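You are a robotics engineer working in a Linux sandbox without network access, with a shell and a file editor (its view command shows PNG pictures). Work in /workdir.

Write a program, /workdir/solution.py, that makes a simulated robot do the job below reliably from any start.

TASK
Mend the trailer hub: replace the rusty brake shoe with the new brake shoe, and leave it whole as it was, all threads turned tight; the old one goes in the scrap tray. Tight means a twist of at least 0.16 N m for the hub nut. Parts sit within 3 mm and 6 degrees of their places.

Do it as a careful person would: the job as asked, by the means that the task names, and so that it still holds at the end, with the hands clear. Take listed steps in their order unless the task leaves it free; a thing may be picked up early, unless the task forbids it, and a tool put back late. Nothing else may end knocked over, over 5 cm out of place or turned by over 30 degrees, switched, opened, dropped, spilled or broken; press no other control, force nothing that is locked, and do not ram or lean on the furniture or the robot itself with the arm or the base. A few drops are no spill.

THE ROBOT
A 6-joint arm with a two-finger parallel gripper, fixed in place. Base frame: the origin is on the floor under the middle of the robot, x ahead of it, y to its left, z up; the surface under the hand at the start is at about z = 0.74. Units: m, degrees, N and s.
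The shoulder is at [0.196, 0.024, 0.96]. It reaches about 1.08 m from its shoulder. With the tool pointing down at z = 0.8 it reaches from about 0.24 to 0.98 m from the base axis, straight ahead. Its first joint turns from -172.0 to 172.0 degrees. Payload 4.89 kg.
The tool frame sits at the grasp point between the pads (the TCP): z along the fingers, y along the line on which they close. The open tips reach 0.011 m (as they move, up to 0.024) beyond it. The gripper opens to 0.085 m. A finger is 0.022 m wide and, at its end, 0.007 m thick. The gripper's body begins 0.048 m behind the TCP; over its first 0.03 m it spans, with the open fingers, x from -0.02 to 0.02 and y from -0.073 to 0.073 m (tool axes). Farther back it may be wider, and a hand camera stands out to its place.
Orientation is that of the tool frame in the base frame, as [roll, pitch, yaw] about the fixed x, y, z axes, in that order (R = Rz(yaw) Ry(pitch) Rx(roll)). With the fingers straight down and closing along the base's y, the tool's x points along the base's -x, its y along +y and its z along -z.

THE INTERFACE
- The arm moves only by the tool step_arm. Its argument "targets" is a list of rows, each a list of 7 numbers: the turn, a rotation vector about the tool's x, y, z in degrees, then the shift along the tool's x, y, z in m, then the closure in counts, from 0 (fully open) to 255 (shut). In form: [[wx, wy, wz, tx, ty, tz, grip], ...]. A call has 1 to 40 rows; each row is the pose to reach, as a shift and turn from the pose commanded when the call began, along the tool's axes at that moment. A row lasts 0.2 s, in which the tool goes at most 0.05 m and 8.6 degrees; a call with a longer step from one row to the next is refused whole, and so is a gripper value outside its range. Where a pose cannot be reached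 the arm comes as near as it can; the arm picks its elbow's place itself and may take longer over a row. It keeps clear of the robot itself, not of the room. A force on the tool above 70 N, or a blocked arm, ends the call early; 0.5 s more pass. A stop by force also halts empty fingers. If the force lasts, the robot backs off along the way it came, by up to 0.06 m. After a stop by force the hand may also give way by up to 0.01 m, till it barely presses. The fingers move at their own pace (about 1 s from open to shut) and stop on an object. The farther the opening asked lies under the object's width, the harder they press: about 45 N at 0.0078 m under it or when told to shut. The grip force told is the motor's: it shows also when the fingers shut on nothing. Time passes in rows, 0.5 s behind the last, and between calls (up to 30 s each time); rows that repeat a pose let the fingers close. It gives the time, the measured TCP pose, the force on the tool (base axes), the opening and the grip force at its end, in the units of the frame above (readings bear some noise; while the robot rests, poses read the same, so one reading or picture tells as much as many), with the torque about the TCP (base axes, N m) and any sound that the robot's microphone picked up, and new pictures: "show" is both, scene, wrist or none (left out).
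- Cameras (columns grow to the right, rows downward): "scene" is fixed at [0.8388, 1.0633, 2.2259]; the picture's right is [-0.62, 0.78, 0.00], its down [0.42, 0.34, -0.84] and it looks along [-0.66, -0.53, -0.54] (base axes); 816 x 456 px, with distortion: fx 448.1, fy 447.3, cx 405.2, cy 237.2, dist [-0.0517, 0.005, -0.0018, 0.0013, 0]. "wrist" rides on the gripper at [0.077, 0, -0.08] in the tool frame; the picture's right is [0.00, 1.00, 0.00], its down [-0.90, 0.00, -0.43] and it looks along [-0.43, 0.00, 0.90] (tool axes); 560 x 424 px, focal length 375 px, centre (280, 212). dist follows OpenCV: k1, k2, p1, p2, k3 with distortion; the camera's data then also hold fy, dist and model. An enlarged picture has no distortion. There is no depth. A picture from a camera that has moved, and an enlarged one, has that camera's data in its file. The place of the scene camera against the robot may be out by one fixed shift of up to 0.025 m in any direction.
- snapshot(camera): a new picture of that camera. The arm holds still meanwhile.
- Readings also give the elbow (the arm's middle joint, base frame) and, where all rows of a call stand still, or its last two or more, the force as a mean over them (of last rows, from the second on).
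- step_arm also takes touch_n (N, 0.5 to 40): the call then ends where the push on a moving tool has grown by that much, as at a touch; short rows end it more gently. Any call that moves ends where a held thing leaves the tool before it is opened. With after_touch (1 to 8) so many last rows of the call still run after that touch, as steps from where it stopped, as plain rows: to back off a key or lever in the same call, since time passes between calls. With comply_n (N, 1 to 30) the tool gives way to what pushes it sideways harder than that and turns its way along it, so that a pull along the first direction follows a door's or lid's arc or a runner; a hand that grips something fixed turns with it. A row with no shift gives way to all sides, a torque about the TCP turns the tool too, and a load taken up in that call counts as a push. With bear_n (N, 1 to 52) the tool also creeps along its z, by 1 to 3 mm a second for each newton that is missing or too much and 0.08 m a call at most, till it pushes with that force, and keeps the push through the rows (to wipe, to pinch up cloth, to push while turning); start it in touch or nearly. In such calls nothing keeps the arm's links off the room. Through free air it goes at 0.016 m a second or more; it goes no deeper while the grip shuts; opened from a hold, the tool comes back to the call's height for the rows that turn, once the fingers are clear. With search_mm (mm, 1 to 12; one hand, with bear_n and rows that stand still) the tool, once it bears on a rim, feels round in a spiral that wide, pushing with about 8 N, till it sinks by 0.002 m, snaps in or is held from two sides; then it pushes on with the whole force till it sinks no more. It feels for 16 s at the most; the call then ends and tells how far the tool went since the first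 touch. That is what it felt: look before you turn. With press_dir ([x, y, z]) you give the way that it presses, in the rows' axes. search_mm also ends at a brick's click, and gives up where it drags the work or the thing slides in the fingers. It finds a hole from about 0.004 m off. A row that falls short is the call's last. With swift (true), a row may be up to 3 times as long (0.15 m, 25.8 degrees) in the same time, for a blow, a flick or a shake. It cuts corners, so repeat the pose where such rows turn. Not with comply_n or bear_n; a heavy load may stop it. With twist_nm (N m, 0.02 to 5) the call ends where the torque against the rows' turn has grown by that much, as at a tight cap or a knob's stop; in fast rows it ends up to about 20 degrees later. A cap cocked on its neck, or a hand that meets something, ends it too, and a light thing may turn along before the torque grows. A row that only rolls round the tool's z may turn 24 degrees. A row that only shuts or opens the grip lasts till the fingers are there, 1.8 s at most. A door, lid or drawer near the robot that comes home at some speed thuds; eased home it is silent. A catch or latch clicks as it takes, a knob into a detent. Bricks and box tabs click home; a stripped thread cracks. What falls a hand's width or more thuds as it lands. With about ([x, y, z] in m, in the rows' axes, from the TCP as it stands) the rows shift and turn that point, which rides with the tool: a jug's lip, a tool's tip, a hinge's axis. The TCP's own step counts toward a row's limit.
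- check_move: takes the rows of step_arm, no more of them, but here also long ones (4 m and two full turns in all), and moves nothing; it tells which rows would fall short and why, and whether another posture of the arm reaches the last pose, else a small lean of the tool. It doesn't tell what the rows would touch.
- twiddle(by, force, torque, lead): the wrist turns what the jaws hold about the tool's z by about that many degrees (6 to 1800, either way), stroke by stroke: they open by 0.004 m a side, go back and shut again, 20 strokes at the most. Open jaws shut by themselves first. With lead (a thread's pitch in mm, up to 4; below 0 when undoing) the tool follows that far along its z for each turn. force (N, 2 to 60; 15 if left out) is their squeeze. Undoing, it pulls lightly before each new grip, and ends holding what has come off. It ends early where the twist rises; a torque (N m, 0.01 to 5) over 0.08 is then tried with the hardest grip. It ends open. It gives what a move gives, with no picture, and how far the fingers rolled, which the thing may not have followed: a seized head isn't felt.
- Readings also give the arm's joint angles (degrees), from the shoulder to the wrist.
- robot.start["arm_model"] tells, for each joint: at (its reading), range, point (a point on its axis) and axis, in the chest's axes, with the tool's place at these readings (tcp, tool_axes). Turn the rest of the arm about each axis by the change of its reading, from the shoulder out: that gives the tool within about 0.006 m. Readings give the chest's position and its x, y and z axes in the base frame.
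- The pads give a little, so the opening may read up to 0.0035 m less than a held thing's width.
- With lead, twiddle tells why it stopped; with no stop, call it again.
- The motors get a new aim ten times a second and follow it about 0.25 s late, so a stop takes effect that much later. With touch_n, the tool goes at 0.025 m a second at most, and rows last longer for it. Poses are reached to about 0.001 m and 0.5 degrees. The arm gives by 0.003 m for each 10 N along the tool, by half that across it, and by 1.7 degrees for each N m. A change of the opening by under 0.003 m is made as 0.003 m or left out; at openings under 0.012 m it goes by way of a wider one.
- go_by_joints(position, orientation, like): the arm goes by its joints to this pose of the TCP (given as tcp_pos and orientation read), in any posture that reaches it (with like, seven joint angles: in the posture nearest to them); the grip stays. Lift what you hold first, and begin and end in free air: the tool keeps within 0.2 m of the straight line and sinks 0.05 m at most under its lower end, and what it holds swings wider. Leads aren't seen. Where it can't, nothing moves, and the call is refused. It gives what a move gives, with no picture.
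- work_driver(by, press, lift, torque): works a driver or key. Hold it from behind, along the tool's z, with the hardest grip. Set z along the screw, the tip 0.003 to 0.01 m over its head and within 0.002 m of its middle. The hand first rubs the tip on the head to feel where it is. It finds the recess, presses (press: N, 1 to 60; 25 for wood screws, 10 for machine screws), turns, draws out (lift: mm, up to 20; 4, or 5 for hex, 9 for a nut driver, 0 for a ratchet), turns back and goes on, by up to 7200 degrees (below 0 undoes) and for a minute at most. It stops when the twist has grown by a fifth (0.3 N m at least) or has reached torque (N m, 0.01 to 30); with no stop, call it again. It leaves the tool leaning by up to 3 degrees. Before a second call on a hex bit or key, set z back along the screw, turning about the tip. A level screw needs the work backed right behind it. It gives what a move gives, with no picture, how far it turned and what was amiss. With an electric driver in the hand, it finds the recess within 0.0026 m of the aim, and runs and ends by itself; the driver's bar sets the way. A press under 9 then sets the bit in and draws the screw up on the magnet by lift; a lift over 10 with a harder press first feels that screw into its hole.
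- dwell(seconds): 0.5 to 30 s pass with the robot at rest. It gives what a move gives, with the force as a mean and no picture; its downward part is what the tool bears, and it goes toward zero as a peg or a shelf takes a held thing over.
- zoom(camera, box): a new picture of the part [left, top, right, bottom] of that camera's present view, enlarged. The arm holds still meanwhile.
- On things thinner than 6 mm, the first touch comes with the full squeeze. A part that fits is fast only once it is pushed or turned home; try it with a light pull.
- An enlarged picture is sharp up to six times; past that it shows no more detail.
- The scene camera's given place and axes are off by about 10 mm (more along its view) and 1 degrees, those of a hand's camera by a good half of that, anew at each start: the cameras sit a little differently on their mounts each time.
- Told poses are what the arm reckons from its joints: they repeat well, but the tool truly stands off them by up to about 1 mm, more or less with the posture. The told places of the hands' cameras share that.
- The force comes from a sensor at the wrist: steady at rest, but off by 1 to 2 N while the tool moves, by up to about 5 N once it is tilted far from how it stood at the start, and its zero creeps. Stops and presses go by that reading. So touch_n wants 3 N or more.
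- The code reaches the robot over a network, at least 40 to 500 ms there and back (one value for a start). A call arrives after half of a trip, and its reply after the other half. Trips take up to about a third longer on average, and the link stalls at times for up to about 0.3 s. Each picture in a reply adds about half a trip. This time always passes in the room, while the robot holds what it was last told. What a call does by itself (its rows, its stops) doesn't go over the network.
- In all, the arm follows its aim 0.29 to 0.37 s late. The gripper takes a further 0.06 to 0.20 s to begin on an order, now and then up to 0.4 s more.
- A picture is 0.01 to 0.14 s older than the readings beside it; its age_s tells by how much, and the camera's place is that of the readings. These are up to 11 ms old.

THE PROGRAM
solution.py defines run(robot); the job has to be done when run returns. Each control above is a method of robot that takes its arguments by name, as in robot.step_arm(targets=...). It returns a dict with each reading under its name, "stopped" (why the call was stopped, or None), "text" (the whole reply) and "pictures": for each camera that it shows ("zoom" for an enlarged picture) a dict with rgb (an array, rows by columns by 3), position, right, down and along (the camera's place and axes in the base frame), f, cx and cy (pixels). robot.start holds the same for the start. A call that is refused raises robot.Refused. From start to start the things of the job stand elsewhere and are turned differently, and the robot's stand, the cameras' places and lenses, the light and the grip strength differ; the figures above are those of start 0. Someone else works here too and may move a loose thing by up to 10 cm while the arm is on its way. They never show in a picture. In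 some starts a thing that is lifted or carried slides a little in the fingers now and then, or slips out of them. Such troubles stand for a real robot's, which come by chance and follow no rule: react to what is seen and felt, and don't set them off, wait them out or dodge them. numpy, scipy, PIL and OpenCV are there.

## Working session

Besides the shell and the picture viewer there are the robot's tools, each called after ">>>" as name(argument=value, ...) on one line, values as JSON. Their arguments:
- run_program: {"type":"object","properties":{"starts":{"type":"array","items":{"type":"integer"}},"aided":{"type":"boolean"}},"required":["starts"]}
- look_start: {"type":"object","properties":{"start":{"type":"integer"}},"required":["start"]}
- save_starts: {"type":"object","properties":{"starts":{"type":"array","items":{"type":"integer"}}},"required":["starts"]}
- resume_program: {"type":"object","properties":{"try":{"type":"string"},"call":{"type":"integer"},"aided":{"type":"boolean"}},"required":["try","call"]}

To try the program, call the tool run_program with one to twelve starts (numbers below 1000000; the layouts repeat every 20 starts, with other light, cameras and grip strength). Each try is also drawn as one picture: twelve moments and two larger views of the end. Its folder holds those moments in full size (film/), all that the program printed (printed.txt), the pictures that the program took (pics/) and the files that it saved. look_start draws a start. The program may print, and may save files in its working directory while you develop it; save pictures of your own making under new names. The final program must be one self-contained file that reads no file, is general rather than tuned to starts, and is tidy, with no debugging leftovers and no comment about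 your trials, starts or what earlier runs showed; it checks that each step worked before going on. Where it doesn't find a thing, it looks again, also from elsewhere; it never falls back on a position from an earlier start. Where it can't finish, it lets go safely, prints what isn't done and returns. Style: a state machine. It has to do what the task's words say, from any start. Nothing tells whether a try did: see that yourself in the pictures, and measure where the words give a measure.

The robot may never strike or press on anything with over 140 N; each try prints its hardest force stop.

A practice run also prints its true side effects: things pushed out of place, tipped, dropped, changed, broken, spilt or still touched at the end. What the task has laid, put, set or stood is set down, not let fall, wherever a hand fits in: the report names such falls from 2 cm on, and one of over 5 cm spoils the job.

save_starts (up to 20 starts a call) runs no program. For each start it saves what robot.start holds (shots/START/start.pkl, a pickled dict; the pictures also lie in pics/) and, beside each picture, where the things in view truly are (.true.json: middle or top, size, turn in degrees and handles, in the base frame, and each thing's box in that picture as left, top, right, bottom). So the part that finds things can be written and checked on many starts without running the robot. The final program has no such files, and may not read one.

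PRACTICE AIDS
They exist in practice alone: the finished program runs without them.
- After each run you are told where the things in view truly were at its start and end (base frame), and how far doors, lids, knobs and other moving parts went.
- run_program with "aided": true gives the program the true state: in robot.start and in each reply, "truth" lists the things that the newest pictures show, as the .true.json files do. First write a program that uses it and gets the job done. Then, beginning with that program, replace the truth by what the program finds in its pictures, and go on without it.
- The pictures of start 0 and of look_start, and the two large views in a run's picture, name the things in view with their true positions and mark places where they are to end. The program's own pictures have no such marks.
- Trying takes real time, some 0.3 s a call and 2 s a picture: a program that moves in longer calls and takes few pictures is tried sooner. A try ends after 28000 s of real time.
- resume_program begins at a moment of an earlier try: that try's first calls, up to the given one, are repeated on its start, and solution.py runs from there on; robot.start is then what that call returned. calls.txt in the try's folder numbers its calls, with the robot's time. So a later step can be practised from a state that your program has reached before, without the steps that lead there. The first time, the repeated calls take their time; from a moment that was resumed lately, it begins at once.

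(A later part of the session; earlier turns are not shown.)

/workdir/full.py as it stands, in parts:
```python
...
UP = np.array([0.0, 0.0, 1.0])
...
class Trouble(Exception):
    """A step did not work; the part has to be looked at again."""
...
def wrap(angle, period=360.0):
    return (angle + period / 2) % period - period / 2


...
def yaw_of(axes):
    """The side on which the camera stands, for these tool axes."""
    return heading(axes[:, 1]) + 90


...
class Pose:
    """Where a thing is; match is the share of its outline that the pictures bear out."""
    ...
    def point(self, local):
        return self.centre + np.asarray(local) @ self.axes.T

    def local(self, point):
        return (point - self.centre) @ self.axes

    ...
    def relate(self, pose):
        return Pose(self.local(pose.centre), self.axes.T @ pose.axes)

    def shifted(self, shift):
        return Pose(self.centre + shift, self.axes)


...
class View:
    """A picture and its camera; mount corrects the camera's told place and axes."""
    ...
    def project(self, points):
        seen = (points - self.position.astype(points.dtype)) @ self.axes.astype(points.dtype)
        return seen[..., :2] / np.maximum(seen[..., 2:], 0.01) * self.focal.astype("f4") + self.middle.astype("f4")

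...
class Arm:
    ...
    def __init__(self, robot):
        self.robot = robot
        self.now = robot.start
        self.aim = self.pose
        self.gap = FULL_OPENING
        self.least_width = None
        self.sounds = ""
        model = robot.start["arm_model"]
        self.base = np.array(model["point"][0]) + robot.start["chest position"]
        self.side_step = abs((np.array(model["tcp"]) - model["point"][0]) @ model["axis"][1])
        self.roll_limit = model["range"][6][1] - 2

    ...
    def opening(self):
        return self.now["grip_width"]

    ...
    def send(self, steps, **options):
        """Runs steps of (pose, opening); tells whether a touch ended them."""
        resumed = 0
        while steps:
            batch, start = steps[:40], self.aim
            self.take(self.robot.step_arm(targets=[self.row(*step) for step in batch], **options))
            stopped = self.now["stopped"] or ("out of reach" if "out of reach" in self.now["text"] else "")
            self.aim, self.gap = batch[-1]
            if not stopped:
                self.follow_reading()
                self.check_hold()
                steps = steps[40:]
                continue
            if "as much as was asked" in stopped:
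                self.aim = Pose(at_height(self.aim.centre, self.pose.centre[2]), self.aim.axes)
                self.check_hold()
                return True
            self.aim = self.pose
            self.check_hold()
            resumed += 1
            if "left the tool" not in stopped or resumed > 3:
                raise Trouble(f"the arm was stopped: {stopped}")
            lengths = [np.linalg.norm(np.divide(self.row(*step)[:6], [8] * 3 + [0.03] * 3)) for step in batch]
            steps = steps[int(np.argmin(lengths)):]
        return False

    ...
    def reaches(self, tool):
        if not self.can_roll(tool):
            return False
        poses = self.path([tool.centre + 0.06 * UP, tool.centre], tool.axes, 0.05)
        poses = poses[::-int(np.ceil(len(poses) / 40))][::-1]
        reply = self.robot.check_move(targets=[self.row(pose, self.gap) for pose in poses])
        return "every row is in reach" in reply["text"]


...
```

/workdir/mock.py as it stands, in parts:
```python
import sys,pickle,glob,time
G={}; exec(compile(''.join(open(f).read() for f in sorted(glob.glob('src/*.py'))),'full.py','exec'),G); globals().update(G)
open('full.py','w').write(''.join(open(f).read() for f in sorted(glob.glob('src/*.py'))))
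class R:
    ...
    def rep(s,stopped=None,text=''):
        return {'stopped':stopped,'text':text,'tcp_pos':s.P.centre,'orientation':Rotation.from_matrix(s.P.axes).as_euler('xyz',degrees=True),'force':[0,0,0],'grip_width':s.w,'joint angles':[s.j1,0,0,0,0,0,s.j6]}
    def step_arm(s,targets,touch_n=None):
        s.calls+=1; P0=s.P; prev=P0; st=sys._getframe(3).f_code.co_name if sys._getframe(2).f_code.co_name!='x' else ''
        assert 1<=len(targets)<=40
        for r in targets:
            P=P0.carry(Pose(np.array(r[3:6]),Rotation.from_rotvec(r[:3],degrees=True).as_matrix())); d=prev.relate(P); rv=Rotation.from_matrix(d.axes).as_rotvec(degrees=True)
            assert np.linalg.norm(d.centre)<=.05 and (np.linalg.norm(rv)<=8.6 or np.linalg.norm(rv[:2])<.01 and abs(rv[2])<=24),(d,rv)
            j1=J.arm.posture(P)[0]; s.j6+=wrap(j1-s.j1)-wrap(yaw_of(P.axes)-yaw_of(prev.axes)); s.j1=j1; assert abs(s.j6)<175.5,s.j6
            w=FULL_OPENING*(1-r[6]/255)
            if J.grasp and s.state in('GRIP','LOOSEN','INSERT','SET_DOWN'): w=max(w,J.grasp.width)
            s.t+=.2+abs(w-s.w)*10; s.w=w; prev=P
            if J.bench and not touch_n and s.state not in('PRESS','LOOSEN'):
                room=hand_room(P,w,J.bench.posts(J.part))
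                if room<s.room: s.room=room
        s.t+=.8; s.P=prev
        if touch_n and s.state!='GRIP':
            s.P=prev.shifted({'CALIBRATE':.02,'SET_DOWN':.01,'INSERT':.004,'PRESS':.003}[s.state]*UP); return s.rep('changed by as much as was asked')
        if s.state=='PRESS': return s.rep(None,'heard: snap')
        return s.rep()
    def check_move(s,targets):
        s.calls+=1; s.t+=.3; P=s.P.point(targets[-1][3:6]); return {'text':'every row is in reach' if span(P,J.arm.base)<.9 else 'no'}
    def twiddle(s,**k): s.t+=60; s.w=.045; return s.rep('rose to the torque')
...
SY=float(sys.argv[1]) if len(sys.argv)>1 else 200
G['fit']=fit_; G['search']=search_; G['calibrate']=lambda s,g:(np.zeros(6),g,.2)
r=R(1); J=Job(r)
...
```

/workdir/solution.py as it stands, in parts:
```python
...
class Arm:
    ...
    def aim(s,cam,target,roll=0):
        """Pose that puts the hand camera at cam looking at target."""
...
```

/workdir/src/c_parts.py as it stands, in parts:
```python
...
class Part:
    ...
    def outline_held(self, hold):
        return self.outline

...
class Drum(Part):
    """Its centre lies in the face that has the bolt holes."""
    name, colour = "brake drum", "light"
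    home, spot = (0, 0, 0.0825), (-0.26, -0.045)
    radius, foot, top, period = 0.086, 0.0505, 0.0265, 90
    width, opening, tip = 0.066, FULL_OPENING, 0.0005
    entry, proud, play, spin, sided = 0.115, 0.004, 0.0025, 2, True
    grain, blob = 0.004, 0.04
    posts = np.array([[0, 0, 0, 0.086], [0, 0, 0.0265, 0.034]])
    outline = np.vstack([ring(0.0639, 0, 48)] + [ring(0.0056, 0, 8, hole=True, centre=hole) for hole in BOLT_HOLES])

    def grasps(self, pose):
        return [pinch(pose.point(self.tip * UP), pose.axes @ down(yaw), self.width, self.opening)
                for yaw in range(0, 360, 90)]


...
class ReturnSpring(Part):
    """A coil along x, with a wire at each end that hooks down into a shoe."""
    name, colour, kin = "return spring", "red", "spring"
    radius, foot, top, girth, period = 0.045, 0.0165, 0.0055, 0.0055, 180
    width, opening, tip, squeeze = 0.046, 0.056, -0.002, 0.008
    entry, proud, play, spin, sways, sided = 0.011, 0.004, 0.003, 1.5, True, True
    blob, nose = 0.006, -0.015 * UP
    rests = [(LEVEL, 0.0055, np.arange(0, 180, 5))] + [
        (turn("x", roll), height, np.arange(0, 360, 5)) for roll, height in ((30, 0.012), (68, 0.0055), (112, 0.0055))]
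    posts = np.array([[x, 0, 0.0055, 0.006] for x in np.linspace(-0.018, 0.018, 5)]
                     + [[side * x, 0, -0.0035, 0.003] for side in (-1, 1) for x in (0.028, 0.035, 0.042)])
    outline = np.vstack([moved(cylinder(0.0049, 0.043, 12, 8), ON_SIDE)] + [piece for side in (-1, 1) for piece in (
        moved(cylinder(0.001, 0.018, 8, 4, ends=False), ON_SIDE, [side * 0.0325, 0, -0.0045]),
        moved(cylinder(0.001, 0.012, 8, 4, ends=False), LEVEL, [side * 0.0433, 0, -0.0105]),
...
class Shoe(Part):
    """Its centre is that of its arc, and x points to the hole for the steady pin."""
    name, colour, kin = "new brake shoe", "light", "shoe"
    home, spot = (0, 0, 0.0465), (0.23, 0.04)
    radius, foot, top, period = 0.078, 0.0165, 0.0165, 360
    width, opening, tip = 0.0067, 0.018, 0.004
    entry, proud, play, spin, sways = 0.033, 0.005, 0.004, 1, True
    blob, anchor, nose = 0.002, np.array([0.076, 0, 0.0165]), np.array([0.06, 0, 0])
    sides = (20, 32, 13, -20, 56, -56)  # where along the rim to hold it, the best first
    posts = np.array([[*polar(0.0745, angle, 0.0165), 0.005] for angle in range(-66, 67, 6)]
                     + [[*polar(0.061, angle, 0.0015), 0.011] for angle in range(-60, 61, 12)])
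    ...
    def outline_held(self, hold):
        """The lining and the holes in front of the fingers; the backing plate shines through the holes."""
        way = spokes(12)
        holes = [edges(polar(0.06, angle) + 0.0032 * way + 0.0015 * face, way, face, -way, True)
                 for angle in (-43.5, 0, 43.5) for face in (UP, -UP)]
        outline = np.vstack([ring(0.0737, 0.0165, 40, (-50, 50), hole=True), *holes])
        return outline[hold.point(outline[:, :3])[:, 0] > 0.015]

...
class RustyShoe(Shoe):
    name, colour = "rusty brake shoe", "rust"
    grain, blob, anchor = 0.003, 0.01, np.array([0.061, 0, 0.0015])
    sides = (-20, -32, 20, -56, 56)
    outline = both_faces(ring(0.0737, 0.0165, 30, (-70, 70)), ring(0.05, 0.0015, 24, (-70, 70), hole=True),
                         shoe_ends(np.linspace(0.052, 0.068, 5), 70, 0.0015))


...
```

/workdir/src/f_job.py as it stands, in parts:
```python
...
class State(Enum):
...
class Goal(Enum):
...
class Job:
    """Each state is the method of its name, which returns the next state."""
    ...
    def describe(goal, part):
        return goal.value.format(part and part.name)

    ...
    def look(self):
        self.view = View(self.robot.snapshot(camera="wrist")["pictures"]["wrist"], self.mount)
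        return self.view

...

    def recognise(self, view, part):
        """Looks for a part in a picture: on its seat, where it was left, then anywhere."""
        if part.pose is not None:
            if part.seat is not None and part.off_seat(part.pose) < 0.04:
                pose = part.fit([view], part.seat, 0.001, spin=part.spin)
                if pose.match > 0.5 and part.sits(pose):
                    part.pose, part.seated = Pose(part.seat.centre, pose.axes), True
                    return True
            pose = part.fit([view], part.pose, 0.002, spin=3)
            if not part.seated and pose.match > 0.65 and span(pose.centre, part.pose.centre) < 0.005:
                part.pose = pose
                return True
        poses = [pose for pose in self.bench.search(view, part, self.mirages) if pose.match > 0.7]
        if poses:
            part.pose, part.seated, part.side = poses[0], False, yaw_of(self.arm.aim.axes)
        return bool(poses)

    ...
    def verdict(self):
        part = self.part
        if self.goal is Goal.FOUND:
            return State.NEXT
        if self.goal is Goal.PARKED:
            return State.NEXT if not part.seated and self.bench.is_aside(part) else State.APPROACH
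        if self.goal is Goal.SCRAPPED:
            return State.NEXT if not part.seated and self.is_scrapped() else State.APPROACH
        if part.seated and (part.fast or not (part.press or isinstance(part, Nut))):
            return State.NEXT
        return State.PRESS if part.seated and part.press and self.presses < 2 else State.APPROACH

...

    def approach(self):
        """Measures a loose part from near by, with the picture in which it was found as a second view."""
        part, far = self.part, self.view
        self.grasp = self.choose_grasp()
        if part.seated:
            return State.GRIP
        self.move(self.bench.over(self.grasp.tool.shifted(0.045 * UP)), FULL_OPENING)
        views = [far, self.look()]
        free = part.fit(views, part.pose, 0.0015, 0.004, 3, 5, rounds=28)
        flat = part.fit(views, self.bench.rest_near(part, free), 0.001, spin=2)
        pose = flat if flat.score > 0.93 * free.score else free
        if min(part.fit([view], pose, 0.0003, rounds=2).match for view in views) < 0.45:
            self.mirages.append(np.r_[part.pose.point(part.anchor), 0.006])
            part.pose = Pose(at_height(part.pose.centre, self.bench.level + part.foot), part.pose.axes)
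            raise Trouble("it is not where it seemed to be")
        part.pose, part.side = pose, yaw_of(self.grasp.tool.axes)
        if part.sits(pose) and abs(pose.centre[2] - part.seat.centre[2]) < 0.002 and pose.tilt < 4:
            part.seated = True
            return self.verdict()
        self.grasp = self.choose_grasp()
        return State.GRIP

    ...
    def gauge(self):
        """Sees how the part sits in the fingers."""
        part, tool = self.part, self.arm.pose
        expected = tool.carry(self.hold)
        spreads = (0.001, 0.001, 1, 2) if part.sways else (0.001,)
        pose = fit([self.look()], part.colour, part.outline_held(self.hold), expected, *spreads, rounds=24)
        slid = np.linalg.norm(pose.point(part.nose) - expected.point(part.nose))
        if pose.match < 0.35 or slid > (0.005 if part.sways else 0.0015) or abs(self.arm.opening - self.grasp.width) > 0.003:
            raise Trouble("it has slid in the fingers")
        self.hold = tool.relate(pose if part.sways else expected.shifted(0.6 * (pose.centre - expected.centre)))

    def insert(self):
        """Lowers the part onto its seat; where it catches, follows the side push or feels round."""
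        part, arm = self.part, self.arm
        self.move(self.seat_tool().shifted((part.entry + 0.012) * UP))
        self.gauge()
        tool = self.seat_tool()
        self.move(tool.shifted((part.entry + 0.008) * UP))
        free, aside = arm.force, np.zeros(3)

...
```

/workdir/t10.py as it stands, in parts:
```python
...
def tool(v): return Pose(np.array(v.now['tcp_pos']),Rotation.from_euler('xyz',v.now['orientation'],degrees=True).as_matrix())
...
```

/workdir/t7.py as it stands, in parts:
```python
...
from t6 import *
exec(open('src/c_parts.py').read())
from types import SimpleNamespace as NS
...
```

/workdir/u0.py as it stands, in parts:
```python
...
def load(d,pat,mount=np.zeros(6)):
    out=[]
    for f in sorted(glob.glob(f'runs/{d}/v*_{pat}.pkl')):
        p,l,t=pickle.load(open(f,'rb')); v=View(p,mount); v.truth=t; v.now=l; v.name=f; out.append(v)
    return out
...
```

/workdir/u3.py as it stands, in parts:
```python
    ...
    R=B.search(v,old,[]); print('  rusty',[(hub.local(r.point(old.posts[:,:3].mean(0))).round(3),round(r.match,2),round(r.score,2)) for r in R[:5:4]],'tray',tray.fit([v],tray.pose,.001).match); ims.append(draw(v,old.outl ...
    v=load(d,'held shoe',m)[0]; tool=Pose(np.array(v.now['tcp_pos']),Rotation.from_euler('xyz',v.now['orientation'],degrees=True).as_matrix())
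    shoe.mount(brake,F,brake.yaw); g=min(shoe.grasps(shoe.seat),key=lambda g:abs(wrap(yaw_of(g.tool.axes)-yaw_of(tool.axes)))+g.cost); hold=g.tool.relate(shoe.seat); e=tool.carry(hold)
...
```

View /workdir/m.png

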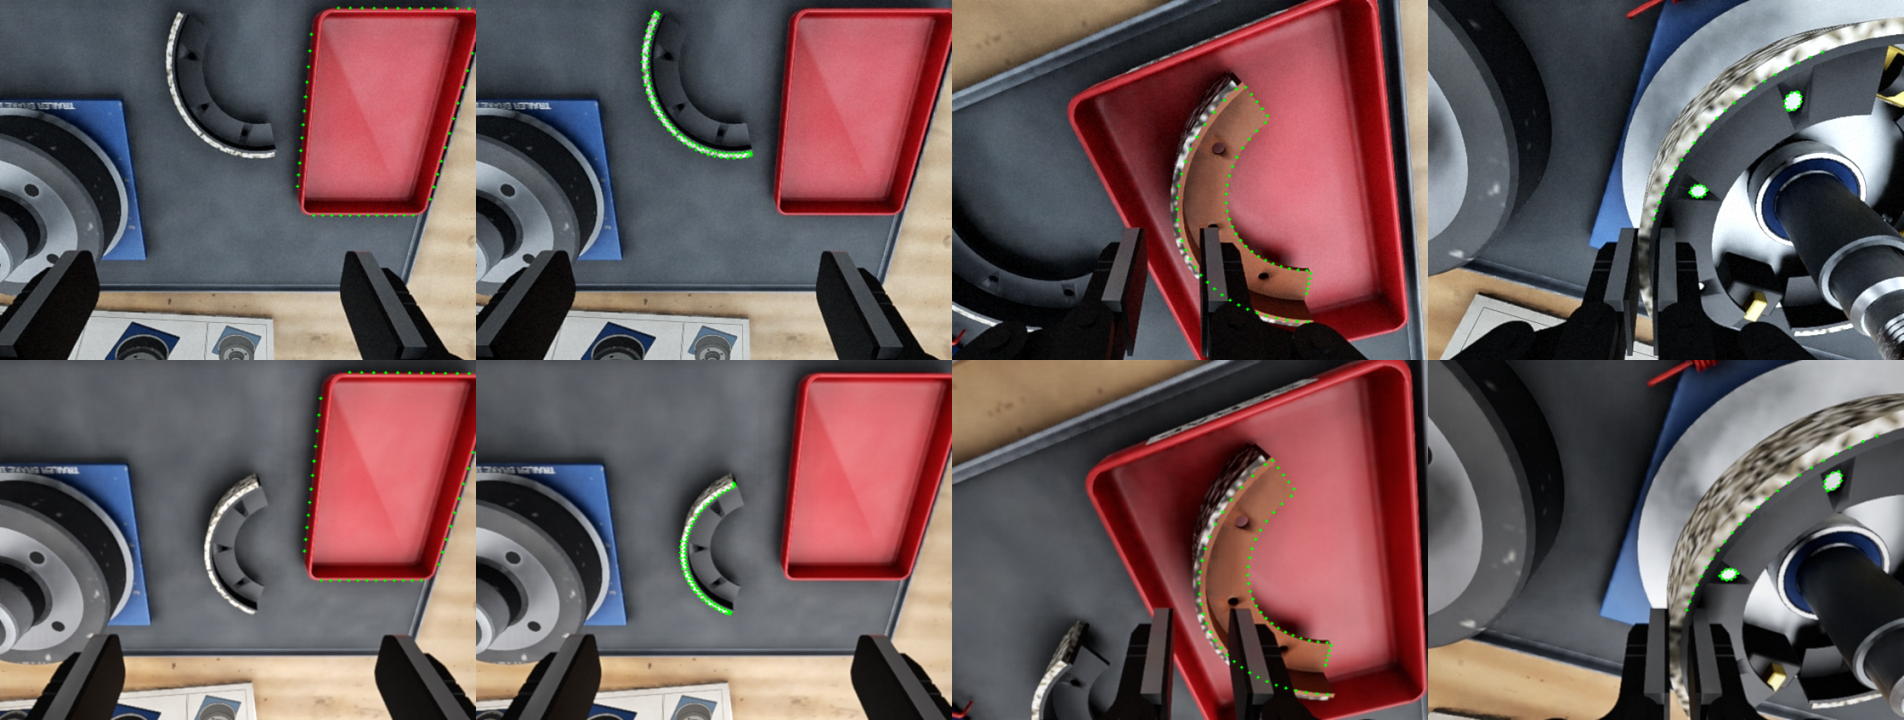

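```bash
cd /workdir && df -h . | tail -1; du -sh runs; ls runs/028_start1 | head; head -5 runs/029_start1/calls.txt | cut -c1-200; python - <<'EOF'
p='src/f_job.py'; s=open(p).read()
def rep(a,b):
    global s
    assert s.count(a)==1,a
    s=s.replace(a,b)
old=s[s.index("        spreads = (0.001, 0.001, 1, 2)"):s.index("    def insert(self):")]
rep(old,'''        sight = [self.look()], part.colour, part.outline_held(self.hold)
        pose = fit(*sight, expected, 0.001, spin=float(part.sways))
        if part.sways:
            free = fit(*sight, pose, 0.001, 0.001, 1, 3, rounds=24)
            pose = pose if pose.score > 0.93 * free.score else free
        slid = np.linalg.norm(pose.point(part.nose) - expected.point(part.nose))
        if pose.match < 0.35 or slid > (0.005 if part.sways else 0.0015) or abs(self.arm.opening - self.grasp.width) > 0.003:
            raise Trouble("it has slid in the fingers")
        self.hold = tool.relate(pose if part.sways else expected.shifted(0.6 * (pose.centre - expected.centre)))

''')
open(p,'w').write(s)
p='src/c_parts.py'; s=open(p).read()
rep("0.011, 0.004, 0.003, 1.5, True, True","0.011, 0.004, 0.004, 1.5, True, True")
open(p,'w').write(s)
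EOF
cat > dev.py <<'EOF'


# ================================================================ practice only
import pickle, sys, time, traceback, base64
class Spy:
    def __init__(s,r): s.r=r; s.start=r.start; s.Refused=r.Refused; s.n=0; s.t=0; s.truth=[]; s.k=0; s.job=None; s.state=''
    def __getattr__(s,name):
        def call(**k):
            s.n+=1; x=getattr(s.r,name)(**k); s.t=x.get('t',s.t); j=s.job
            if name=='snapshot':
                s.truth=x.get('truth') or []; p=dict(x['pictures']['wrist']); p['rgb']=cv2.imencode('.jpg',p['rgb'][:,:,::-1],[1,96,cv2.IMWRITE_JPEG_SAMPLING_FACTOR,cv2.IMWRITE_JPEG_SAMPLING_FACTOR_444])[1]
                st=lambda P:None if P is None else (P.centre,P.axes)
                pickle.dump((p,{k:v for k,v in j.arm.now.items() if k not in('pictures','truth')},s.truth,dict(mount=j.mount,hub=st(j.hub),hold=st(j.hold),seat=st(j.part and j.part.seat),pose=st(j.part and j.part.pose))),open(f"v{s.k:03d}_{s.state}_{(j.part.name if j.part else '').replace(' ','-')}.pkl",'wb')); s.k+=1
            elif name!='check_move':
                h=[l for l in x['text'].split('\n') if l.startswith('heard')]; st=x['stopped'] or ''
                if h or (st and 'as much as' not in st) or name=='twiddle' or np.linalg.norm(x['force'])>25 and s.state!='PRESS': print(f'      [{s.n}]',name,h,st[:70],'F',x['force'],'w',x['grip_width'],'at',mm(j.hub.local(np.array(x['tcp_pos']))) if j.hub else '')
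                if s.state=='INSERT' and ('touch_n' in k or sys._getframe(2).f_code.co_name=='push'): L=sys._getframe(3).f_locals; print('      in',mm(np.array(x['tcp_pos'])-L['tool'].centre,1),np.round(x['force']-L['free'],1))
            elif 'every row is in reach' not in x['text']: print('      unreachable',mm(j.hub.local(j.arm.aim.point(k['targets'][-1][3:6]))) if j.hub else '',x['text'][:90].replace('\n',' '))
            return x
        return call
def mm(v,d=0): return '('+' '.join(f'{x*1000:.{d}f}' for x in v)+')'
OFF={'brake drum':[0,0,-.012],'return spring':[0,0,-.005],'new brake shoe':[.0485,0,0],'rusty brake shoe':[.0485,0,0]}
def versus(spy,part,pose):
    c=pose.point(OFF.get(part.name,[0,0,0])); o=[o for o in spy.truth if o['name']==part.name.replace('new ','') and 'centre' in o]
    if not o: return 'no truth'
    o=min(o,key=lambda o:np.linalg.norm(o['centre']-c)); return f"err{mm(c-o['centre'])} true tilt {o['tilt']}"
_fit=fit; FITS=[]
def fit(views,colour,outline,pose,*a,**k):
    p=_fit(views,colour,outline,pose,*a,**k)
    if sys._getframe(2).f_code.co_name in('recognise','approach','survey','is_scrapped') or sys._getframe(1).f_code.co_name=='gauge': FITS.append(f'{p.match:.2f}/{p.score:.2f}d{np.linalg.norm(p.centre-pose.centre)*1000:.1f}t{p.tilt:.0f}')
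    return p
_search=search
def search(view,part,levels,possible):
    R=_search(view,part,levels,possible); FITS.append('S['+' '.join(f'{p.match:.2f}/{p.score:.2f}' for p in R[:5:4])+']'); return R
_calibrate=calibrate
def calibrate(s,g):
    R=_calibrate(s,g); FITS.append(f'n{len(s)} rms{R[2]:.2f} mount{mm(R[0][:3],1)}{np.degrees(R[0][3:]).round(2)}'); return R
def instrument(spy,J):
    for st in State:
        n=st.name.lower()
        if not hasattr(Job,n): continue
        def w(f,st):
            def g():
                spy.state=st.name; k=spy.k; FITS.clear()
                try: return f()
                finally:
                    p=J.part
                    if st is State.NEXT:
                        print(f'#{J.step} {J.describe(J.goal,p)} t={spy.t:.0f} call={spy.n}')
                        D={k:v for k,v in J.__dict__.items() if k not in('robot','arm','view') and not callable(v)}; A={k:v for k,v in J.arm.__dict__.items() if k not in('robot','now')}
                        try: open(f'ck{J.step:02d}_{spy.n}.ck','wb').write(dumps((D,A)))
                        except Exception as e: print('no checkpoint',e)
                    elif st in(State.LOCATE,State.APPROACH) and p.pose is not None and (FITS): print(f'  {st.name} v{k}',*FITS,'seated' if p.seated else mm(J.hub.local(p.pose.point(p.nose)))+f' tilt {p.pose.tilt:.0f}',versus(spy,p,p.pose))
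                    elif st is State.CALIBRATE: print('  CAL',*FITS,'level %.4f'%J.hub.centre[2],versus(spy,J.drum,J.hub.shifted(.0825*UP)))
                    elif st is State.GRIP: print(f'  GRIP w={J.arm.opening} yaw {wrap(yaw_of(J.grasp.tool.axes)-J.hub.yaw):.0f} cost {J.grasp.cost:.1f} fits {J.grasp.fits}')
                    elif st in(State.PRESS,State.TIGHTEN): print(' ',st.name,'fast',p.fast)
                    elif FITS or st in(State.SET_DOWN,State.RECOVER): print(f'  {st.name} v{k}',*FITS,mm(J.hub.local(J.arm.pose.centre)) if J.hub else '')
            return g
        setattr(J,n,w(getattr(J,n),st))
def dumps(x):
    import io
    class P(pickle.Pickler):
        def persistent_id(s,o): return ('c',o.__name__) if isinstance(o,type) and globals().get(o.__name__) is o and o.__module__==Job.__module__ else ('g',o.name) if isinstance(o,Goal) else None
    b=io.BytesIO(); P(b).dump(x); return b.getvalue()
def loads(b):
    import io
    class U(pickle.Unpickler):
        def persistent_load(s,i): return globals()[i[1]] if i[0]=='c' else Goal[i[1]]
    return U(io.BytesIO(b)).load()
CHECKPOINT=None
def prepare(J,spy): pass
def run(robot):
    spy=Spy(robot)
    if CHECKPOINT:
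        D,A=loads(base64.b64decode(CHECKPOINT)); spy.start={**robot.start,'arm_model':{'point':[[0,0,0]],'tcp':[0,0,0],'axis':[[0,0,1]]*2,'range':[[0,175]]*7},'chest position':np.zeros(3)}
    J=spy.job=Job(spy)
    if CHECKPOINT: J.__dict__.update(D); J.arm.__dict__.update(A); J.step-=1
    instrument(spy,J); prepare(J,spy)
    try: J.run()
    except Exception: print(traceback.format_exc())
    print('END t',spy.t,'calls',spy.n)
EOF
cat > mk.sh <<'EOF'
#!/bin/bash
cat src/*.py > full.py
if [ "$1" = final ]; then cp full.py solution.py; else cat full.py dev.py $@ > solution.py; fi
python -c "import solution"
EOF
chmod +x mk.sh; ./mk.sh; python - <<'EOF'
import re
s=open('/workdir/mock.py').read()
s=s.replace("''.join(open(f).read() for f in sorted(glob.glob('src/*.py'))),'full.py'","open('/workdir/solution.py').read(),'solution.py'").replace("open('full.py','w')","#")
s=s[:s.index("G['fit']=fit_")]+'''G['_fit']=fit_; G['_search']=search_; G['_calibrate']=lambda s,g:(np.zeros(6),g,.2)
r=R(1); import os; os.makedirs('/tmp/mk',exist_ok=True); os.chdir('/tmp/mk')
def prep(j,spy):
    global J; J=j; R.state=property(lambda s:spy.state)
G['prepare']=prep; G['run'](r)
'''
s=s.replace("G={};","G={'__name__':'builtins'};").replace("; st=sys._getframe(3).f_code.co_name if sys._getframe(2).f_code.co_name!='x' else ''","").replace("return {'text':'every","return {'t':s.t,'text':'every").replace("return {'stopped':stopped,","return {'t':s.t,'stopped':stopped,")
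open('/workdir/mock2.py','w').write(s)
EOF
python mock2.py | tail -32
```

```text
/dev/vda        252G  1.8G   80G   3% /
332M	runs
calls.txt
film.png
printed.txt
solution.py
v000_cal.pkl
v001_cal.pkl
v002_cal.pkl
v003_cal.pkl
v004_cal.pkl
v005_cal.pkl
1 1.9 s step_arm
2 2.1 s snapshot
3 3.8 s step_arm
4 4.0 s snapshot
5 7.7 s step_arm
  PRESS fast True
  LOCATE v61 1.00/1.00d0.0t0 seated no truth
#23 fit the thrust washer t=494 call=340
  LOCATE v62 1.00/1.00d0.0t0 (33 142 3) tilt 0 no truth
  APPROACH v63 1.00/1.00d0.0t0 1.00/1.00d0.0t0 (33 142 3) tilt 0 no truth
  GRIP w=0.038 yaw 90 cost 0.0 fits True
      in (0.0 0.0 0.0) [0. 0. 0.]
  INSERT v64 1.00/1.00d0.0t0 (0 0 181)
  LOCATE v65 1.00/1.00d0.0t0 seated no truth
#24 fit the hub nut t=517 call=359
  LOCATE v66 1.00/1.00d0.0t0 (-33 142 8) tilt 0 no truth
  APPROACH v67 1.00/1.00d0.0t0 1.00/1.00d0.0t0 (-33 142 8) tilt 0 no truth
  GRIP w=0.03 yaw 90 cost 0.0 fits True
      in (0.0 0.0 0.0) [0. 0. 0.]
  INSERT v68 1.00/1.00d0.0t0 (0 0 150)
      [375] twiddle [] rose to the torque F [0, 0, 0] w 0.045 at (0 0 150)
  TIGHTEN fast True
  LOCATE v69 1.00/1.00d0.0t0 seated no truth
#25 fit the dust cap t=600 call=379
  LOCATE v70 1.00/1.00d0.0t0 (-245 115 23) tilt 0 no truth
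  APPROACH v71 1.00/1.00d0.0t0 1.00/1.00d0.0t0 (-245 115 23) tilt 0 no truth
  GRIP w=0.05 yaw 90 cost 0.0 fits True
      in (0.0 0.0 0.0) [0. 0. 0.]
  INSERT v72 1.00/1.00d0.0t0 (0 0 188)
      [396] step_arm ['heard: snap']  F [0, 0, 0] w 0.02007058823529412 at (0 -0 188)
      [398] step_arm ['heard: snap']  F [0, 0, 0] w 0.02007058823529412 at (0 0 161)
      [399] step_arm ['heard: snap']  F [0, 0, 0] w 0.02007058823529412 at (0 -0 197)
  PRESS fast True
  LOCATE v73 1.00/1.00d0.0t0 seated no truth
#26 fit the dust cap t=634 call=402
The hub has its new shoe and is whole again; the rusty shoe is in the scrap tray.
END t 636.1244313725457 calls 403
```

>>> run_program(starts=[100,108,116,117,115,105], aided=true)

```text
start 100: the program ran to its end; ended at 6 s after 12 calls; force stops 0; side effects: none; picture: runs/032_start100/film.png
truly, at the start (base frame, m): brake shoe middle [0.447, -0.616, 0.761], turned 171.0 degrees; brake drum middle [0.27, -0.67, 0.815], turned 180.0 degrees; dust cap middle [0.27, -0.67, 0.87], turned 180.0 degrees; shoe scrap top [0.605, -0.595, 0.749], turned 180.0 degrees
truly, at the end (base frame, m): brake shoe middle [0.447, -0.616, 0.761], turned 171.0 degrees; brake drum middle [0.27, -0.67, 0.815], turned 180.0 degrees; dust cap middle [0.27, -0.67, 0.87], turned 180.0 degrees; shoe scrap top [0.605, -0.595, 0.749], turned 180.0 degrees
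#0 measure the hub t=0 call=0
      unreachable  would fall short: row 7, 8, 9, 10, 11, 12, 13, 14, 15, 16 (row 7: the arm would meet the r
      unreachable  would fall short: row 7, 8, 9, 10 (row 7: the arm would meet the robot's body; short by 0.
      unreachable  would fall short: row 2 (row 2: joint 3 at its end (1 is at the shoulder); short by 0.005 
      unreachable  would fall short: row 7, 8, 9, 10, 11, 12, 13, 14, 15, 16, 17, 18, 19, 20, 21, 22, 23, 24 
      unreachable  would fall short: row 7, 8, 9, 10, 11, 12, 13, 14, 15, 16, 17, 18, 19, 20, 21, 22, 23, 24,
      unreachable  would fall short: row 4, 5, 6, 7, 8, 9, 10, 11, 13, 14, 15, 16 (row 4: joint 3 at its end 
      unreachable  would fall short: row 3, 4, 5, 6, 7, 8, 9, 10 (row 3: joint 3 at its end (1 is at the shou
      unreachable  would fall short: row 2, 3, 4, 5, 6 (row 2: joint 3 at its end (1 is at the shoulder); sho
      unreachable  would fall short: row 7, 8, 9, 10, 11, 12, 13, 14, 15, 16 (row 7: joint 3 at its end (1 is
      unreachable  would fall short: row 9, 10, 11, 12, 13, 14, 15, 16, 17, 18, 19, 20, 21, 22, 23, 24, 25, 2
  FIND_HUB v0 S[0.46/0.16 0.46/0.15] 
Giving up: the hub is nowhere to be seen. Not done: measure the hub; find the scrap tray; find the new brake shoe; take off the dust cap; take off the hub nut; take off the thrust washer; take off the small bearing; take off the brake drum; measure the brake; take off the steady cap; take off the steady spring; take off the return spring; take off the return spring; scrap the rusty brake shoe; fit the new brake shoe; fit the return spring; fit the return spring; fit the steady spring; fit the steady cap; fit the return spring; fit the return spring; fit the brake drum; fit the small bearing; fit the thrust washer; fit the hub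 nut; fit the dust cap
While withdrawing: the arm was stopped: out of reach
END t 5.5 calls 12

start 108: the program ran to its end; ended at 43 s after 32 calls; force stops 0; side effects: none; picture: runs/032_start108/film.png
truly, at the start (base frame, m): brake shoe middle [0.881, -0.068, 0.761], turned -121.0 degrees; brake drum middle [0.806, -0.283, 0.815], turned -135.0 degrees; dust cap middle [0.806, -0.283, 0.87], turned -135.0 degrees; shoe scrap top [0.99, 0.007, 0.749], turned -135.0 degrees
truly, at the end (base frame, m): brake shoe middle [0.881, -0.068, 0.761], turned -121.0 degrees; brake drum middle [0.806, -0.283, 0.815], turned -135.0 degrees; dust cap middle [0.806, -0.283, 0.87], turned -135.0 degrees; shoe scrap top [0.99, 0.007, 0.749], turned -135.0 degrees
#0 measure the hub t=0 call=0
  FIND_HUB v0 S[0.42/0.15 0.34/0.11] S[0.40/0.18 0.34/0.14] S[0.40/0.14 0.19/0.13] S[0.21/0.14 0.28/0.12] S[0.42/0.17 0.35/0.15] S[0.34/0.19 0.21/0.13] S[0.35/0.13 0.21/0.11] S[0.19/0.13 0.26/0.11] S[0.26/0.13 0.26/0.12] S[0.47/0.15 0.30/0.12] S[0.55/0.18 0.20/0.13] 
Giving up: the hub is nowhere to be seen. Not done: measure the hub; find the scrap tray; find the new brake shoe; take off the dust cap; take off the hub nut; take off the thrust washer; take off the small bearing; take off the brake drum; measure the brake; take off the steady cap; take off the steady spring; take off the return spring; take off the return spring; scrap the rusty brake shoe; fit the new brake shoe; fit the return spring; fit the return spring; fit the steady spring; fit the steady cap; fit the return spring; fit the return spring; fit the brake drum; fit the small bearing; fit the thrust washer; fit the hub nut; fit the dust cap
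END t 43.4 calls 32

start 116: the program ran to its end; ended at 943 s after 520 calls; force stops 0; side effects: none; picture: runs/032_start116/film.png
truly, at the start (base frame, m): brake shoe middle [0.618, 0.339, 0.761], turned -82.0 degrees; brake drum middle [0.62, 0.17, 0.815], turned -90.0 degrees; dust cap middle [0.62, 0.17, 0.87], turned -90.0 degrees; shoe scrap top [0.545, 0.505, 0.749], turned -90.0 degrees; stub axle stand middle [0.62, 0.17, 0.816], turned -90.0 degrees; brake pan middle [0.6, 0.17, 0.746], turned -90.0 degrees
truly, at the end (base frame, m): brake drum middle [0.62, 0.169, 0.815], turned -90.0 degrees; dust cap middle [0.62, 0.169, 0.87], turned -90.0 degrees; rusty brake shoe middle [0.54, 0.499, 0.765], turned -89.0 degrees; shoe scrap top [0.545, 0.505, 0.749], turned -90.0 degrees; stub axle stand middle [0.62, 0.17, 0.816], turned -90.0 degrees; brake pan middle [0.6, 0.17, 0.746], turned -90.0 degrees; brake leaflet middle [0.897, 0.107, 0.873], turned -86.0 degrees
72 0.52/0.18d2.4t0 S[0.66/0.24 0.00/0.03] 0.32/0.12d8.8t0 S[0.46/0.16 0.00/0.03] 0.32/0.11d8.9t0 S[0.43/0.18 0.00/0.03] 1.00/0.55d0.4t0 (140 141 3) tilt 0 err(1 1 0) true tilt 0
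  APPROACH v76 0.84/0.36d2.9t8 0.82/0.30d1.5t0 (138 140 1) tilt 8 err(1 -0 -2) true tilt 0
  GRIP w=0.038 yaw 90 cost 0.0 fits False
  SET_DOWN v77 (139 139 62)
      unreachable (170 140 175) would fall short: row 23, 24, 25 (row 23: joint 6 at its end (1 is at the shoulder); short
      unreachable (144 171 175) would fall short: row 23, 24, 25 (row 23: joint 6 at its end (1 is at the shoulder); short
      unreachable (119 202 175) would fall short: row 23, 24, 25 (row 23: joint 6 at its end (1 is at the shoulder); short
      unreachable (81 249 175) would fall short: row 23, 24, 25 (row 23: joint 6 at its end (1 is at the shoulder); short
  LOCATE v77 0.34/0.13d7.4t0 S[0.38/0.14 0.00/0.03] 0.32/0.12d7.9t0 S[0.57/0.21 0.00/0.03] 0.27/0.11d8.0t0 S[0.45/0.17 0.00/0.03] 1.00/0.56d0.3t0 (140 140 3) tilt 0 err(-1 0 0) true tilt 0
  APPROACH v81 0.84/0.36d2.3t6 0.80/0.34d0.8t0 (140 140 3) tilt 0 err(-1 0 0) true tilt 0
  GRIP w=0.038 yaw 90 cost 0.0 fits True
      in (0.1 -0.6 0.2) [0.  0.1 0.6]
  INSERT v82 0.80/0.32d0.8t0 (-0 -0 182)
  LOCATE v83 0.57/0.25d0.4t0 seated err(-1 0 0) true tilt 0
#24 fit the hub nut t=760 call=475
  LOCATE v84 1.00/0.83d0.4t0 (-33 141 8) tilt 0 err(-1 0 0) true tilt 0
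  APPROACH v85 1.00/0.78d0.8t1 1.00/0.78d0.3t0 (-33 141 8) tilt 0 err(-1 1 0) true tilt 0
  GRIP w=0.03 yaw 90 cost 0.0 fits True
      in (0.1 0.2 6.2) [-0.4  0.1  0.8]
  INSERT v86 0.98/0.62d0.3t0 (0 -0 156)
      [491] twiddle []  F [-0.5, 0.1, 1.0] w 0.0452 at (0 -0 153)
      [492] twiddle [] the twist at the wrist rose to the torque asked for F [-0.6, 0.1, 1.2] w 0.0452 at (0 0 151)
  TIGHTEN fast True
  LOCATE v87 0.97/0.52d0.6t0 seated err(-0 0 0) true tilt 0
#25 fit the dust cap t=901 call=496
  LOCATE v88 0.98/0.55d0.3t0 (-245 114 23) tilt 0 err(-0 -0 -0) true tilt 0
  APPROACH v89 1.00/0.55d0.2t1 1.00/0.55d0.2t0 (-245 115 23) tilt 0 err(-0 -0 -0) true tilt 0
  GRIP w=0.0495 yaw 90 cost 0.0 fits True
      in (-0.0 -0.3 1.1) [-0.6 -0.1  0.9]
  INSERT v90 0.76/0.28d0.9t0 (0 -0 189)
      [515] step_arm ['heard: snap']  F [-6.4, -0.3, 23.6] w 0.0201 at (-1 -0 172)
  PRESS fast True
  LOCATE v91 0.85/0.44d0.6t0 seated err(-0 1 -0) true tilt 0
#26 fit the dust cap t=940 call=519
The hub has its new shoe and is whole again; the rusty shoe is in the scrap tray.
END t 942.7 calls 520

start 117: the program ran to its end; ended at 954 s after 516 calls; force stops 0; side effects: none; picture: runs/032_start117/film.png
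truly, at the start (base frame, m): brake shoe middle [0.413, -0.703, 0.761], turned 13.0 degrees; brake drum middle [0.22, -0.77, 0.815], turned -180.0 degrees; dust cap middle [0.22, -0.77, 0.87], turned -180.0 degrees; shoe scrap top [0.555, -0.695, 0.749], turned 180.0 degrees
truly, at the end (base frame, m): brake drum middle [0.22, -0.77, 0.815], turned -180.0 degrees; dust cap middle [0.22, -0.77, 0.87], turned 180.0 degrees; rusty brake shoe middle [0.55, -0.689, 0.765], turned -179.0 degrees; shoe scrap top [0.555, -0.695, 0.749], turned -180.0 degrees; stub axle stand middle [0.22, -0.77, 0.816], turned -180.0 degrees; brake pan middle [0.22, -0.75, 0.746], turned -180.0 degrees; brake leaflet middle [0.351, -1.065, 0.873], turned -178.0 degrees
 SET_DOWN v70 (139 140 64)
      unreachable (170 140 175) would fall short: row 23, 24, 25 (row 23: joint 6 at its end (1 is at the shoulder); short
      unreachable (151 176 175) would fall short: row 23, 24, 25 (row 23: joint 6 at its end (1 is at the shoulder); short
      unreachable (133 211 175) would fall short: row 23, 24, 25 (row 23: joint 6 at its end (1 is at the shoulder); short
      unreachable (105 264 175) would fall short: row 23, 24, 25 (row 23: joint 6 at its end (1 is at the shoulder); short
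  LOCATE v70 0.59/0.22d1.2t0 S[0.64/0.26 0.00/0.03] 0.29/0.12d6.4t0 S[0.57/0.20 0.04/0.03] 0.45/0.15d3.3t0 S[0.52/0.16 0.04/0.03] 1.00/0.58d2.2t0 (139 138 3) tilt 0 err(-0 1 0) true tilt 0
  APPROACH v74 0.81/0.37d2.3t7 0.81/0.35d1.1t0 (139 137 1) tilt 7 err(-1 0 -2) true tilt 0
  GRIP w=0.038 yaw 90 cost 0.0 fits False
  SET_DOWN v75 (140 138 64)
  LOCATE v75 0.71/0.31d0.7t0 (139 141 3) tilt 0 err(-0 2 0) true tilt 0
  APPROACH v76 0.73/0.30d1.3t10 0.69/0.28d0.8t0 (139 141 3) tilt 0 err(-0 2 0) true tilt 0
  GRIP w=0.038 yaw 90 cost 0.0 fits True
      in (-0.3 -0.0 22.6) [ 0.7 -0.1 -0.6]
      in (-0.4 -0.0 20.3) [ 0.6  0.2 -0.3]
      in (-0.2 -0.0 0.1) [1.1 0.  1.1]
  INSERT v77 0.86/0.35d0.4t0 (0 0 181)
  LOCATE v78 0.62/0.28d0.4t0 seated err(0 1 0) true tilt 0
#24 fit the hub nut t=766 call=470
  LOCATE v79 1.00/0.89d0.4t0 (-33 142 8) tilt 0 err(-0 0 0) true tilt 0
  APPROACH v80 1.00/0.84d0.2t1 1.00/0.83d0.1t0 (-33 142 8) tilt 0 err(-0 0 0) true tilt 0
  GRIP w=0.0299 yaw 91 cost 0.0 fits True
      in (-0.0 -0.5 6.2) [0.1 0.1 1. ]
  INSERT v81 0.98/0.64d0.6t0 (0 -1 156)
      [486] twiddle []  F [-0.1, 0.3, 0.4] w 0.0453 at (0 -0 152)
      [487] twiddle [] the twist at the wrist rose to the torque asked for F [0.1, 0.3, -0.4] w 0.0453 at (0 0 150)
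  TIGHTEN fast True
  LOCATE v82 1.00/0.60d0.5t0 seated err(0 0 0) true tilt 0
#25 fit the dust cap t=909 call=491
  LOCATE v83 1.00/0.60d0.2t0 (-245 116 23) tilt 0 err(-0 0 -0) true tilt 0
  APPROACH v84 1.00/0.59d0.2t0 1.00/0.59d0.1t0 (-245 116 23) tilt 0 err(0 0 -0) true tilt 0
  GRIP w=0.0497 yaw 90 cost 0.0 fits True
      in (0.3 -0.6 0.1) [ 0.  -0.7  0.6]
  INSERT v85 0.79/0.32d0.5t0 (1 -0 188)
      [511] step_arm ['heard: snap']  F [0.4, 6.2, 29.9] w 0.0205 at (-0 -0 171)
  PRESS fast True
  LOCATE v86 0.90/0.49d0.1t0 seated err(0 0 -0) true tilt 0
#26 fit the dust cap t=951 call=515
The hub has its new shoe and is whole again; the rusty shoe is in the scrap tray.
END t 953.8 calls 516

start 115: the program ran to its end; ended at 45 s after 32 calls; force stops 0; side effects: none; picture: runs/032_start115/film.png
truly, at the start (base frame, m): brake shoe middle [0.864, -0.168, 0.761], turned -135.0 degrees; brake drum middle [0.806, -0.353, 0.815], turned -135.0 degrees; dust cap middle [0.806, -0.353, 0.87], turned -135.0 degrees; shoe scrap top [0.99, -0.063, 0.749], turned -135.0 degrees
truly, at the end (base frame, m): brake shoe middle [0.864, -0.168, 0.761], turned -135.0 degrees; brake drum middle [0.806, -0.353, 0.815], turned -135.0 degrees; dust cap middle [0.806, -0.353, 0.87], turned -135.0 degrees; shoe scrap top [0.99, -0.063, 0.749], turned -135.0 degrees
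#0 measure the hub t=0 call=0
  FIND_HUB v0 S[0.38/0.15 0.25/0.13] S[0.61/0.24 0.46/0.18] S[0.57/0.22 0.46/0.18] S[0.50/0.18 0.45/0.16] S[0.16/0.08 0.20/0.08] S[0.31/0.17 0.29/0.14] S[0.56/0.23 0.45/0.17] S[0.55/0.21 0.51/0.19] S[0.35/0.13 0.19/0.13] S[0.44/0.16 0.40/0.15] S[0.25/0.15 0.29/0.13] 
Giving up: the hub is nowhere to be seen. Not done: measure the hub; find the scrap tray; find the new brake shoe; take off the dust cap; take off the hub nut; take off the thrust washer; take off the small bearing; take off the brake drum; measure the brake; take off the steady cap; take off the steady spring; take off the return spring; take off the return spring; scrap the rusty brake shoe; fit the new brake shoe; fit the return spring; fit the return spring; fit the steady spring; fit the steady cap; fit the return spring; fit the return spring; fit the brake drum; fit the small bearing; fit the thrust washer; fit the hub nut; fit the dust cap
END t 45.1 calls 32

start 105: the program ran to its end; ended at 38 s after 28 calls; force stops 0; side effects: none; picture: runs/032_start105/film.png
truly, at the start (base frame, m): brake shoe middle [0.714, -0.126, 0.761], turned 20.0 degrees; brake drum middle [0.594, -0.283, 0.815], turned -135.0 degrees; dust cap middle [0.594, -0.283, 0.87], turned -135.0 degrees; shoe scrap top [0.778, 0.007, 0.749], turned -135.0 degrees
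truly, at the end (base frame, m): brake shoe middle [0.714, -0.126, 0.761], turned 20.0 degrees; brake drum middle [0.594, -0.283, 0.815], turned -135.0 degrees; dust cap middle [0.594, -0.283, 0.87], turned -135.0 degrees; shoe scrap top [0.778, 0.007, 0.749], turned -135.0 degrees
#0 measure the hub t=0 call=0
      unreachable  would fall short: row 4, 5, 6, 7, 8 (row 4: the arm would meet the robot's body; short by 
      unreachable  would fall short: row 5, 6, 7, 8, 9, 10, 11, 12, 13, 14, 15, 16 (row 5: the arm would meet
  FIND_HUB v0 S[0.60/0.19 0.53/0.18] S[0.53/0.15 0.34/0.14] S[0.55/0.21 0.45/0.18] S[0.53/0.20 0.49/0.18] S[0.39/0.15 0.26/0.12] S[0.28/0.15 0.20/0.11] S[0.57/0.21 0.46/0.15] S[0.26/0.12 0.23/0.11] S[0.19/0.13 0.23/0.12] 
Giving up: the hub is nowhere to be seen. Not done: measure the hub; find the scrap tray; find the new brake shoe; take off the dust cap; take off the hub nut; take off the thrust washer; take off the small bearing; take off the brake drum; measure the brake; take off the steady cap; take off the steady spring; take off the return spring; take off the return spring; scrap the rusty brake shoe; fit the new brake shoe; fit the return spring; fit the return spring; fit the steady spring; fit the steady cap; fit the return spring; fit the return spring; fit the brake drum; fit the small bearing; fit the thrust washer; fit the hub nut; fit the dust cap
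END t 37.3 calls 28
```

```bash
cd /workdir; ls runs/032_start100 runs/032_start100/pics; cat runs/032_start100/calls.txt | head -3; cat > u0.py <<'EOF'
import pickle,glob,time,json
exec(''.join(open(f).read() for f in sorted(glob.glob('src/*.py'))))
def loadf(f,mount=None):
    r=pickle.load(open(f,'rb')); p,l,t=r[:3]; x=r[3] if len(r)>3 else {}
    if p['rgb'].ndim<3: p['rgb']=cv2.imdecode(p['rgb'],1)[:,:,::-1].copy()
    v=View(p,x.get('mount',np.zeros(6)) if mount is None else mount); v.truth=t; v.now=l; v.name=f
    for k in('hub','hold','seat','pose'): setattr(v,k,Pose(*x[k]) if x.get(k) else None)
    v.tool=Pose(np.array(l['tcp_pos']),Rotation.from_euler('xyz',l['orientation'],degrees=True).as_matrix())
    return v
def load(d,pat,mount=None): return [loadf(f,mount) for f in sorted(glob.glob(f'runs/{d}/v*{pat}.pkl'))]
def tru(v,name,near=None):
    near=v.now['tcp_pos'] if near is None else near
    o=[o for o in v.truth if o['name']==name]
    return min(o,key=lambda o:np.linalg.norm(np.array(o['centre'])-near)) if o else None
def pic(v,sc=1):
    im=cv2.resize(v.picture['rgb'][:,:,::-1],None,fx=sc,fy=sc,interpolation=cv2.INTER_CUBIC)
    if hasattr(v,'name'): cv2.putText(im,v.name[5:-4].replace('_start',' '),(4,16),0,.55,(0,255,255),1,16)
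    return im
def draw(v,o,p,sc=1,im=None):
    if im is None: im=pic(v,sc)
    ray=p.local(v.position)-o[:,:3]
    a,b=(ray*o[:,6:9]).sum(1)>0,(ray*o[:,9:12]).sum(1)>0; live=np.where(o[:,12]>0,a^b,a&b)
    for q in (v.project(p.point(o[live,:3]))+.5)*sc-.5: cv2.circle(im,(int(q[0]*16),int(q[1]*16)),20,(0,255,0),-1,16,4)
    return im
def sheet(ims,cols,name='m.png',sc=1):
    ims=[cv2.resize(i,None,fx=sc,fy=sc,interpolation=cv2.INTER_AREA) for i in ims]
    while len(ims)%cols: ims.append(ims[0]*0)
    cv2.imwrite(name,np.vstack([np.hstack(ims[i:i+cols]) for i in range(0,len(ims),cols)]))
def mm(v,d=0): return '('+' '.join(f'{x*1000:.{d}f}' for x in v)+')'
EOF
cat > pk.py <<'EOF'
import sys
from u0 import *
sheet([pic(loadf(f)) for f in sys.argv[3:]],int(sys.argv[1]),sc=float(sys.argv[2]))
EOF
python pk.py 5 0.6 runs/032_start100/v000* runs/032_start108/v00[0-5]* runs/032_start115/v00[0-3]* runs/032_start105/v00[0-3]*; python - <<'EOF'
from u0 import *
for n in (100,108,115,105,116,117):
    v=load(f'032_start{n}','')[0]; print(n,v.now['tcp_pos'],v.now['joint angles'])
EOF
```

```text
runs/032_start100:
calls.txt
ck00_0.ck
film
film.png
pics
printed.txt
solution.py
v000_FIND_HUB_.pkl

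runs/032_start100/pics:
000_scene.json
000_scene.png
000_wrist.json
000_wrist.png
001_wrist.json
001_wrist.png
1 0.1 s snapshot
2 1.5 s check_move
3 1.7 s check_move
100 [-0.1911, -0.752, 1.0964] [-118.2, 44.2, 0.0, 35.0, 79.2, 90.0, -118.2]
108 [0.4291, 0.2135, 1.1147] [11.7, -11.8, 0.0, 104.7, 92.9, 90.0, 11.7]
115 [0.4228, -0.4618, 1.0932] [-65.1, 11.1, 0.0, 85.1, 96.3, 90.0, -65.0]
105 [0.2165, -0.4407, 1.123] [-87.1, -5.9, 0.0, 98.5, 92.6, 90.0, -87.2]
116 [0.5048, 0.1642, 1.0938] [3.9, -4.6, 0.0, 101.7, 97.0, 90.0, 3.8]
117 [0.0449, -0.4722, 1.1752] [-108.3, -5.1, 0.0, 90.1, 85.0, 90.0, -108.3]
```

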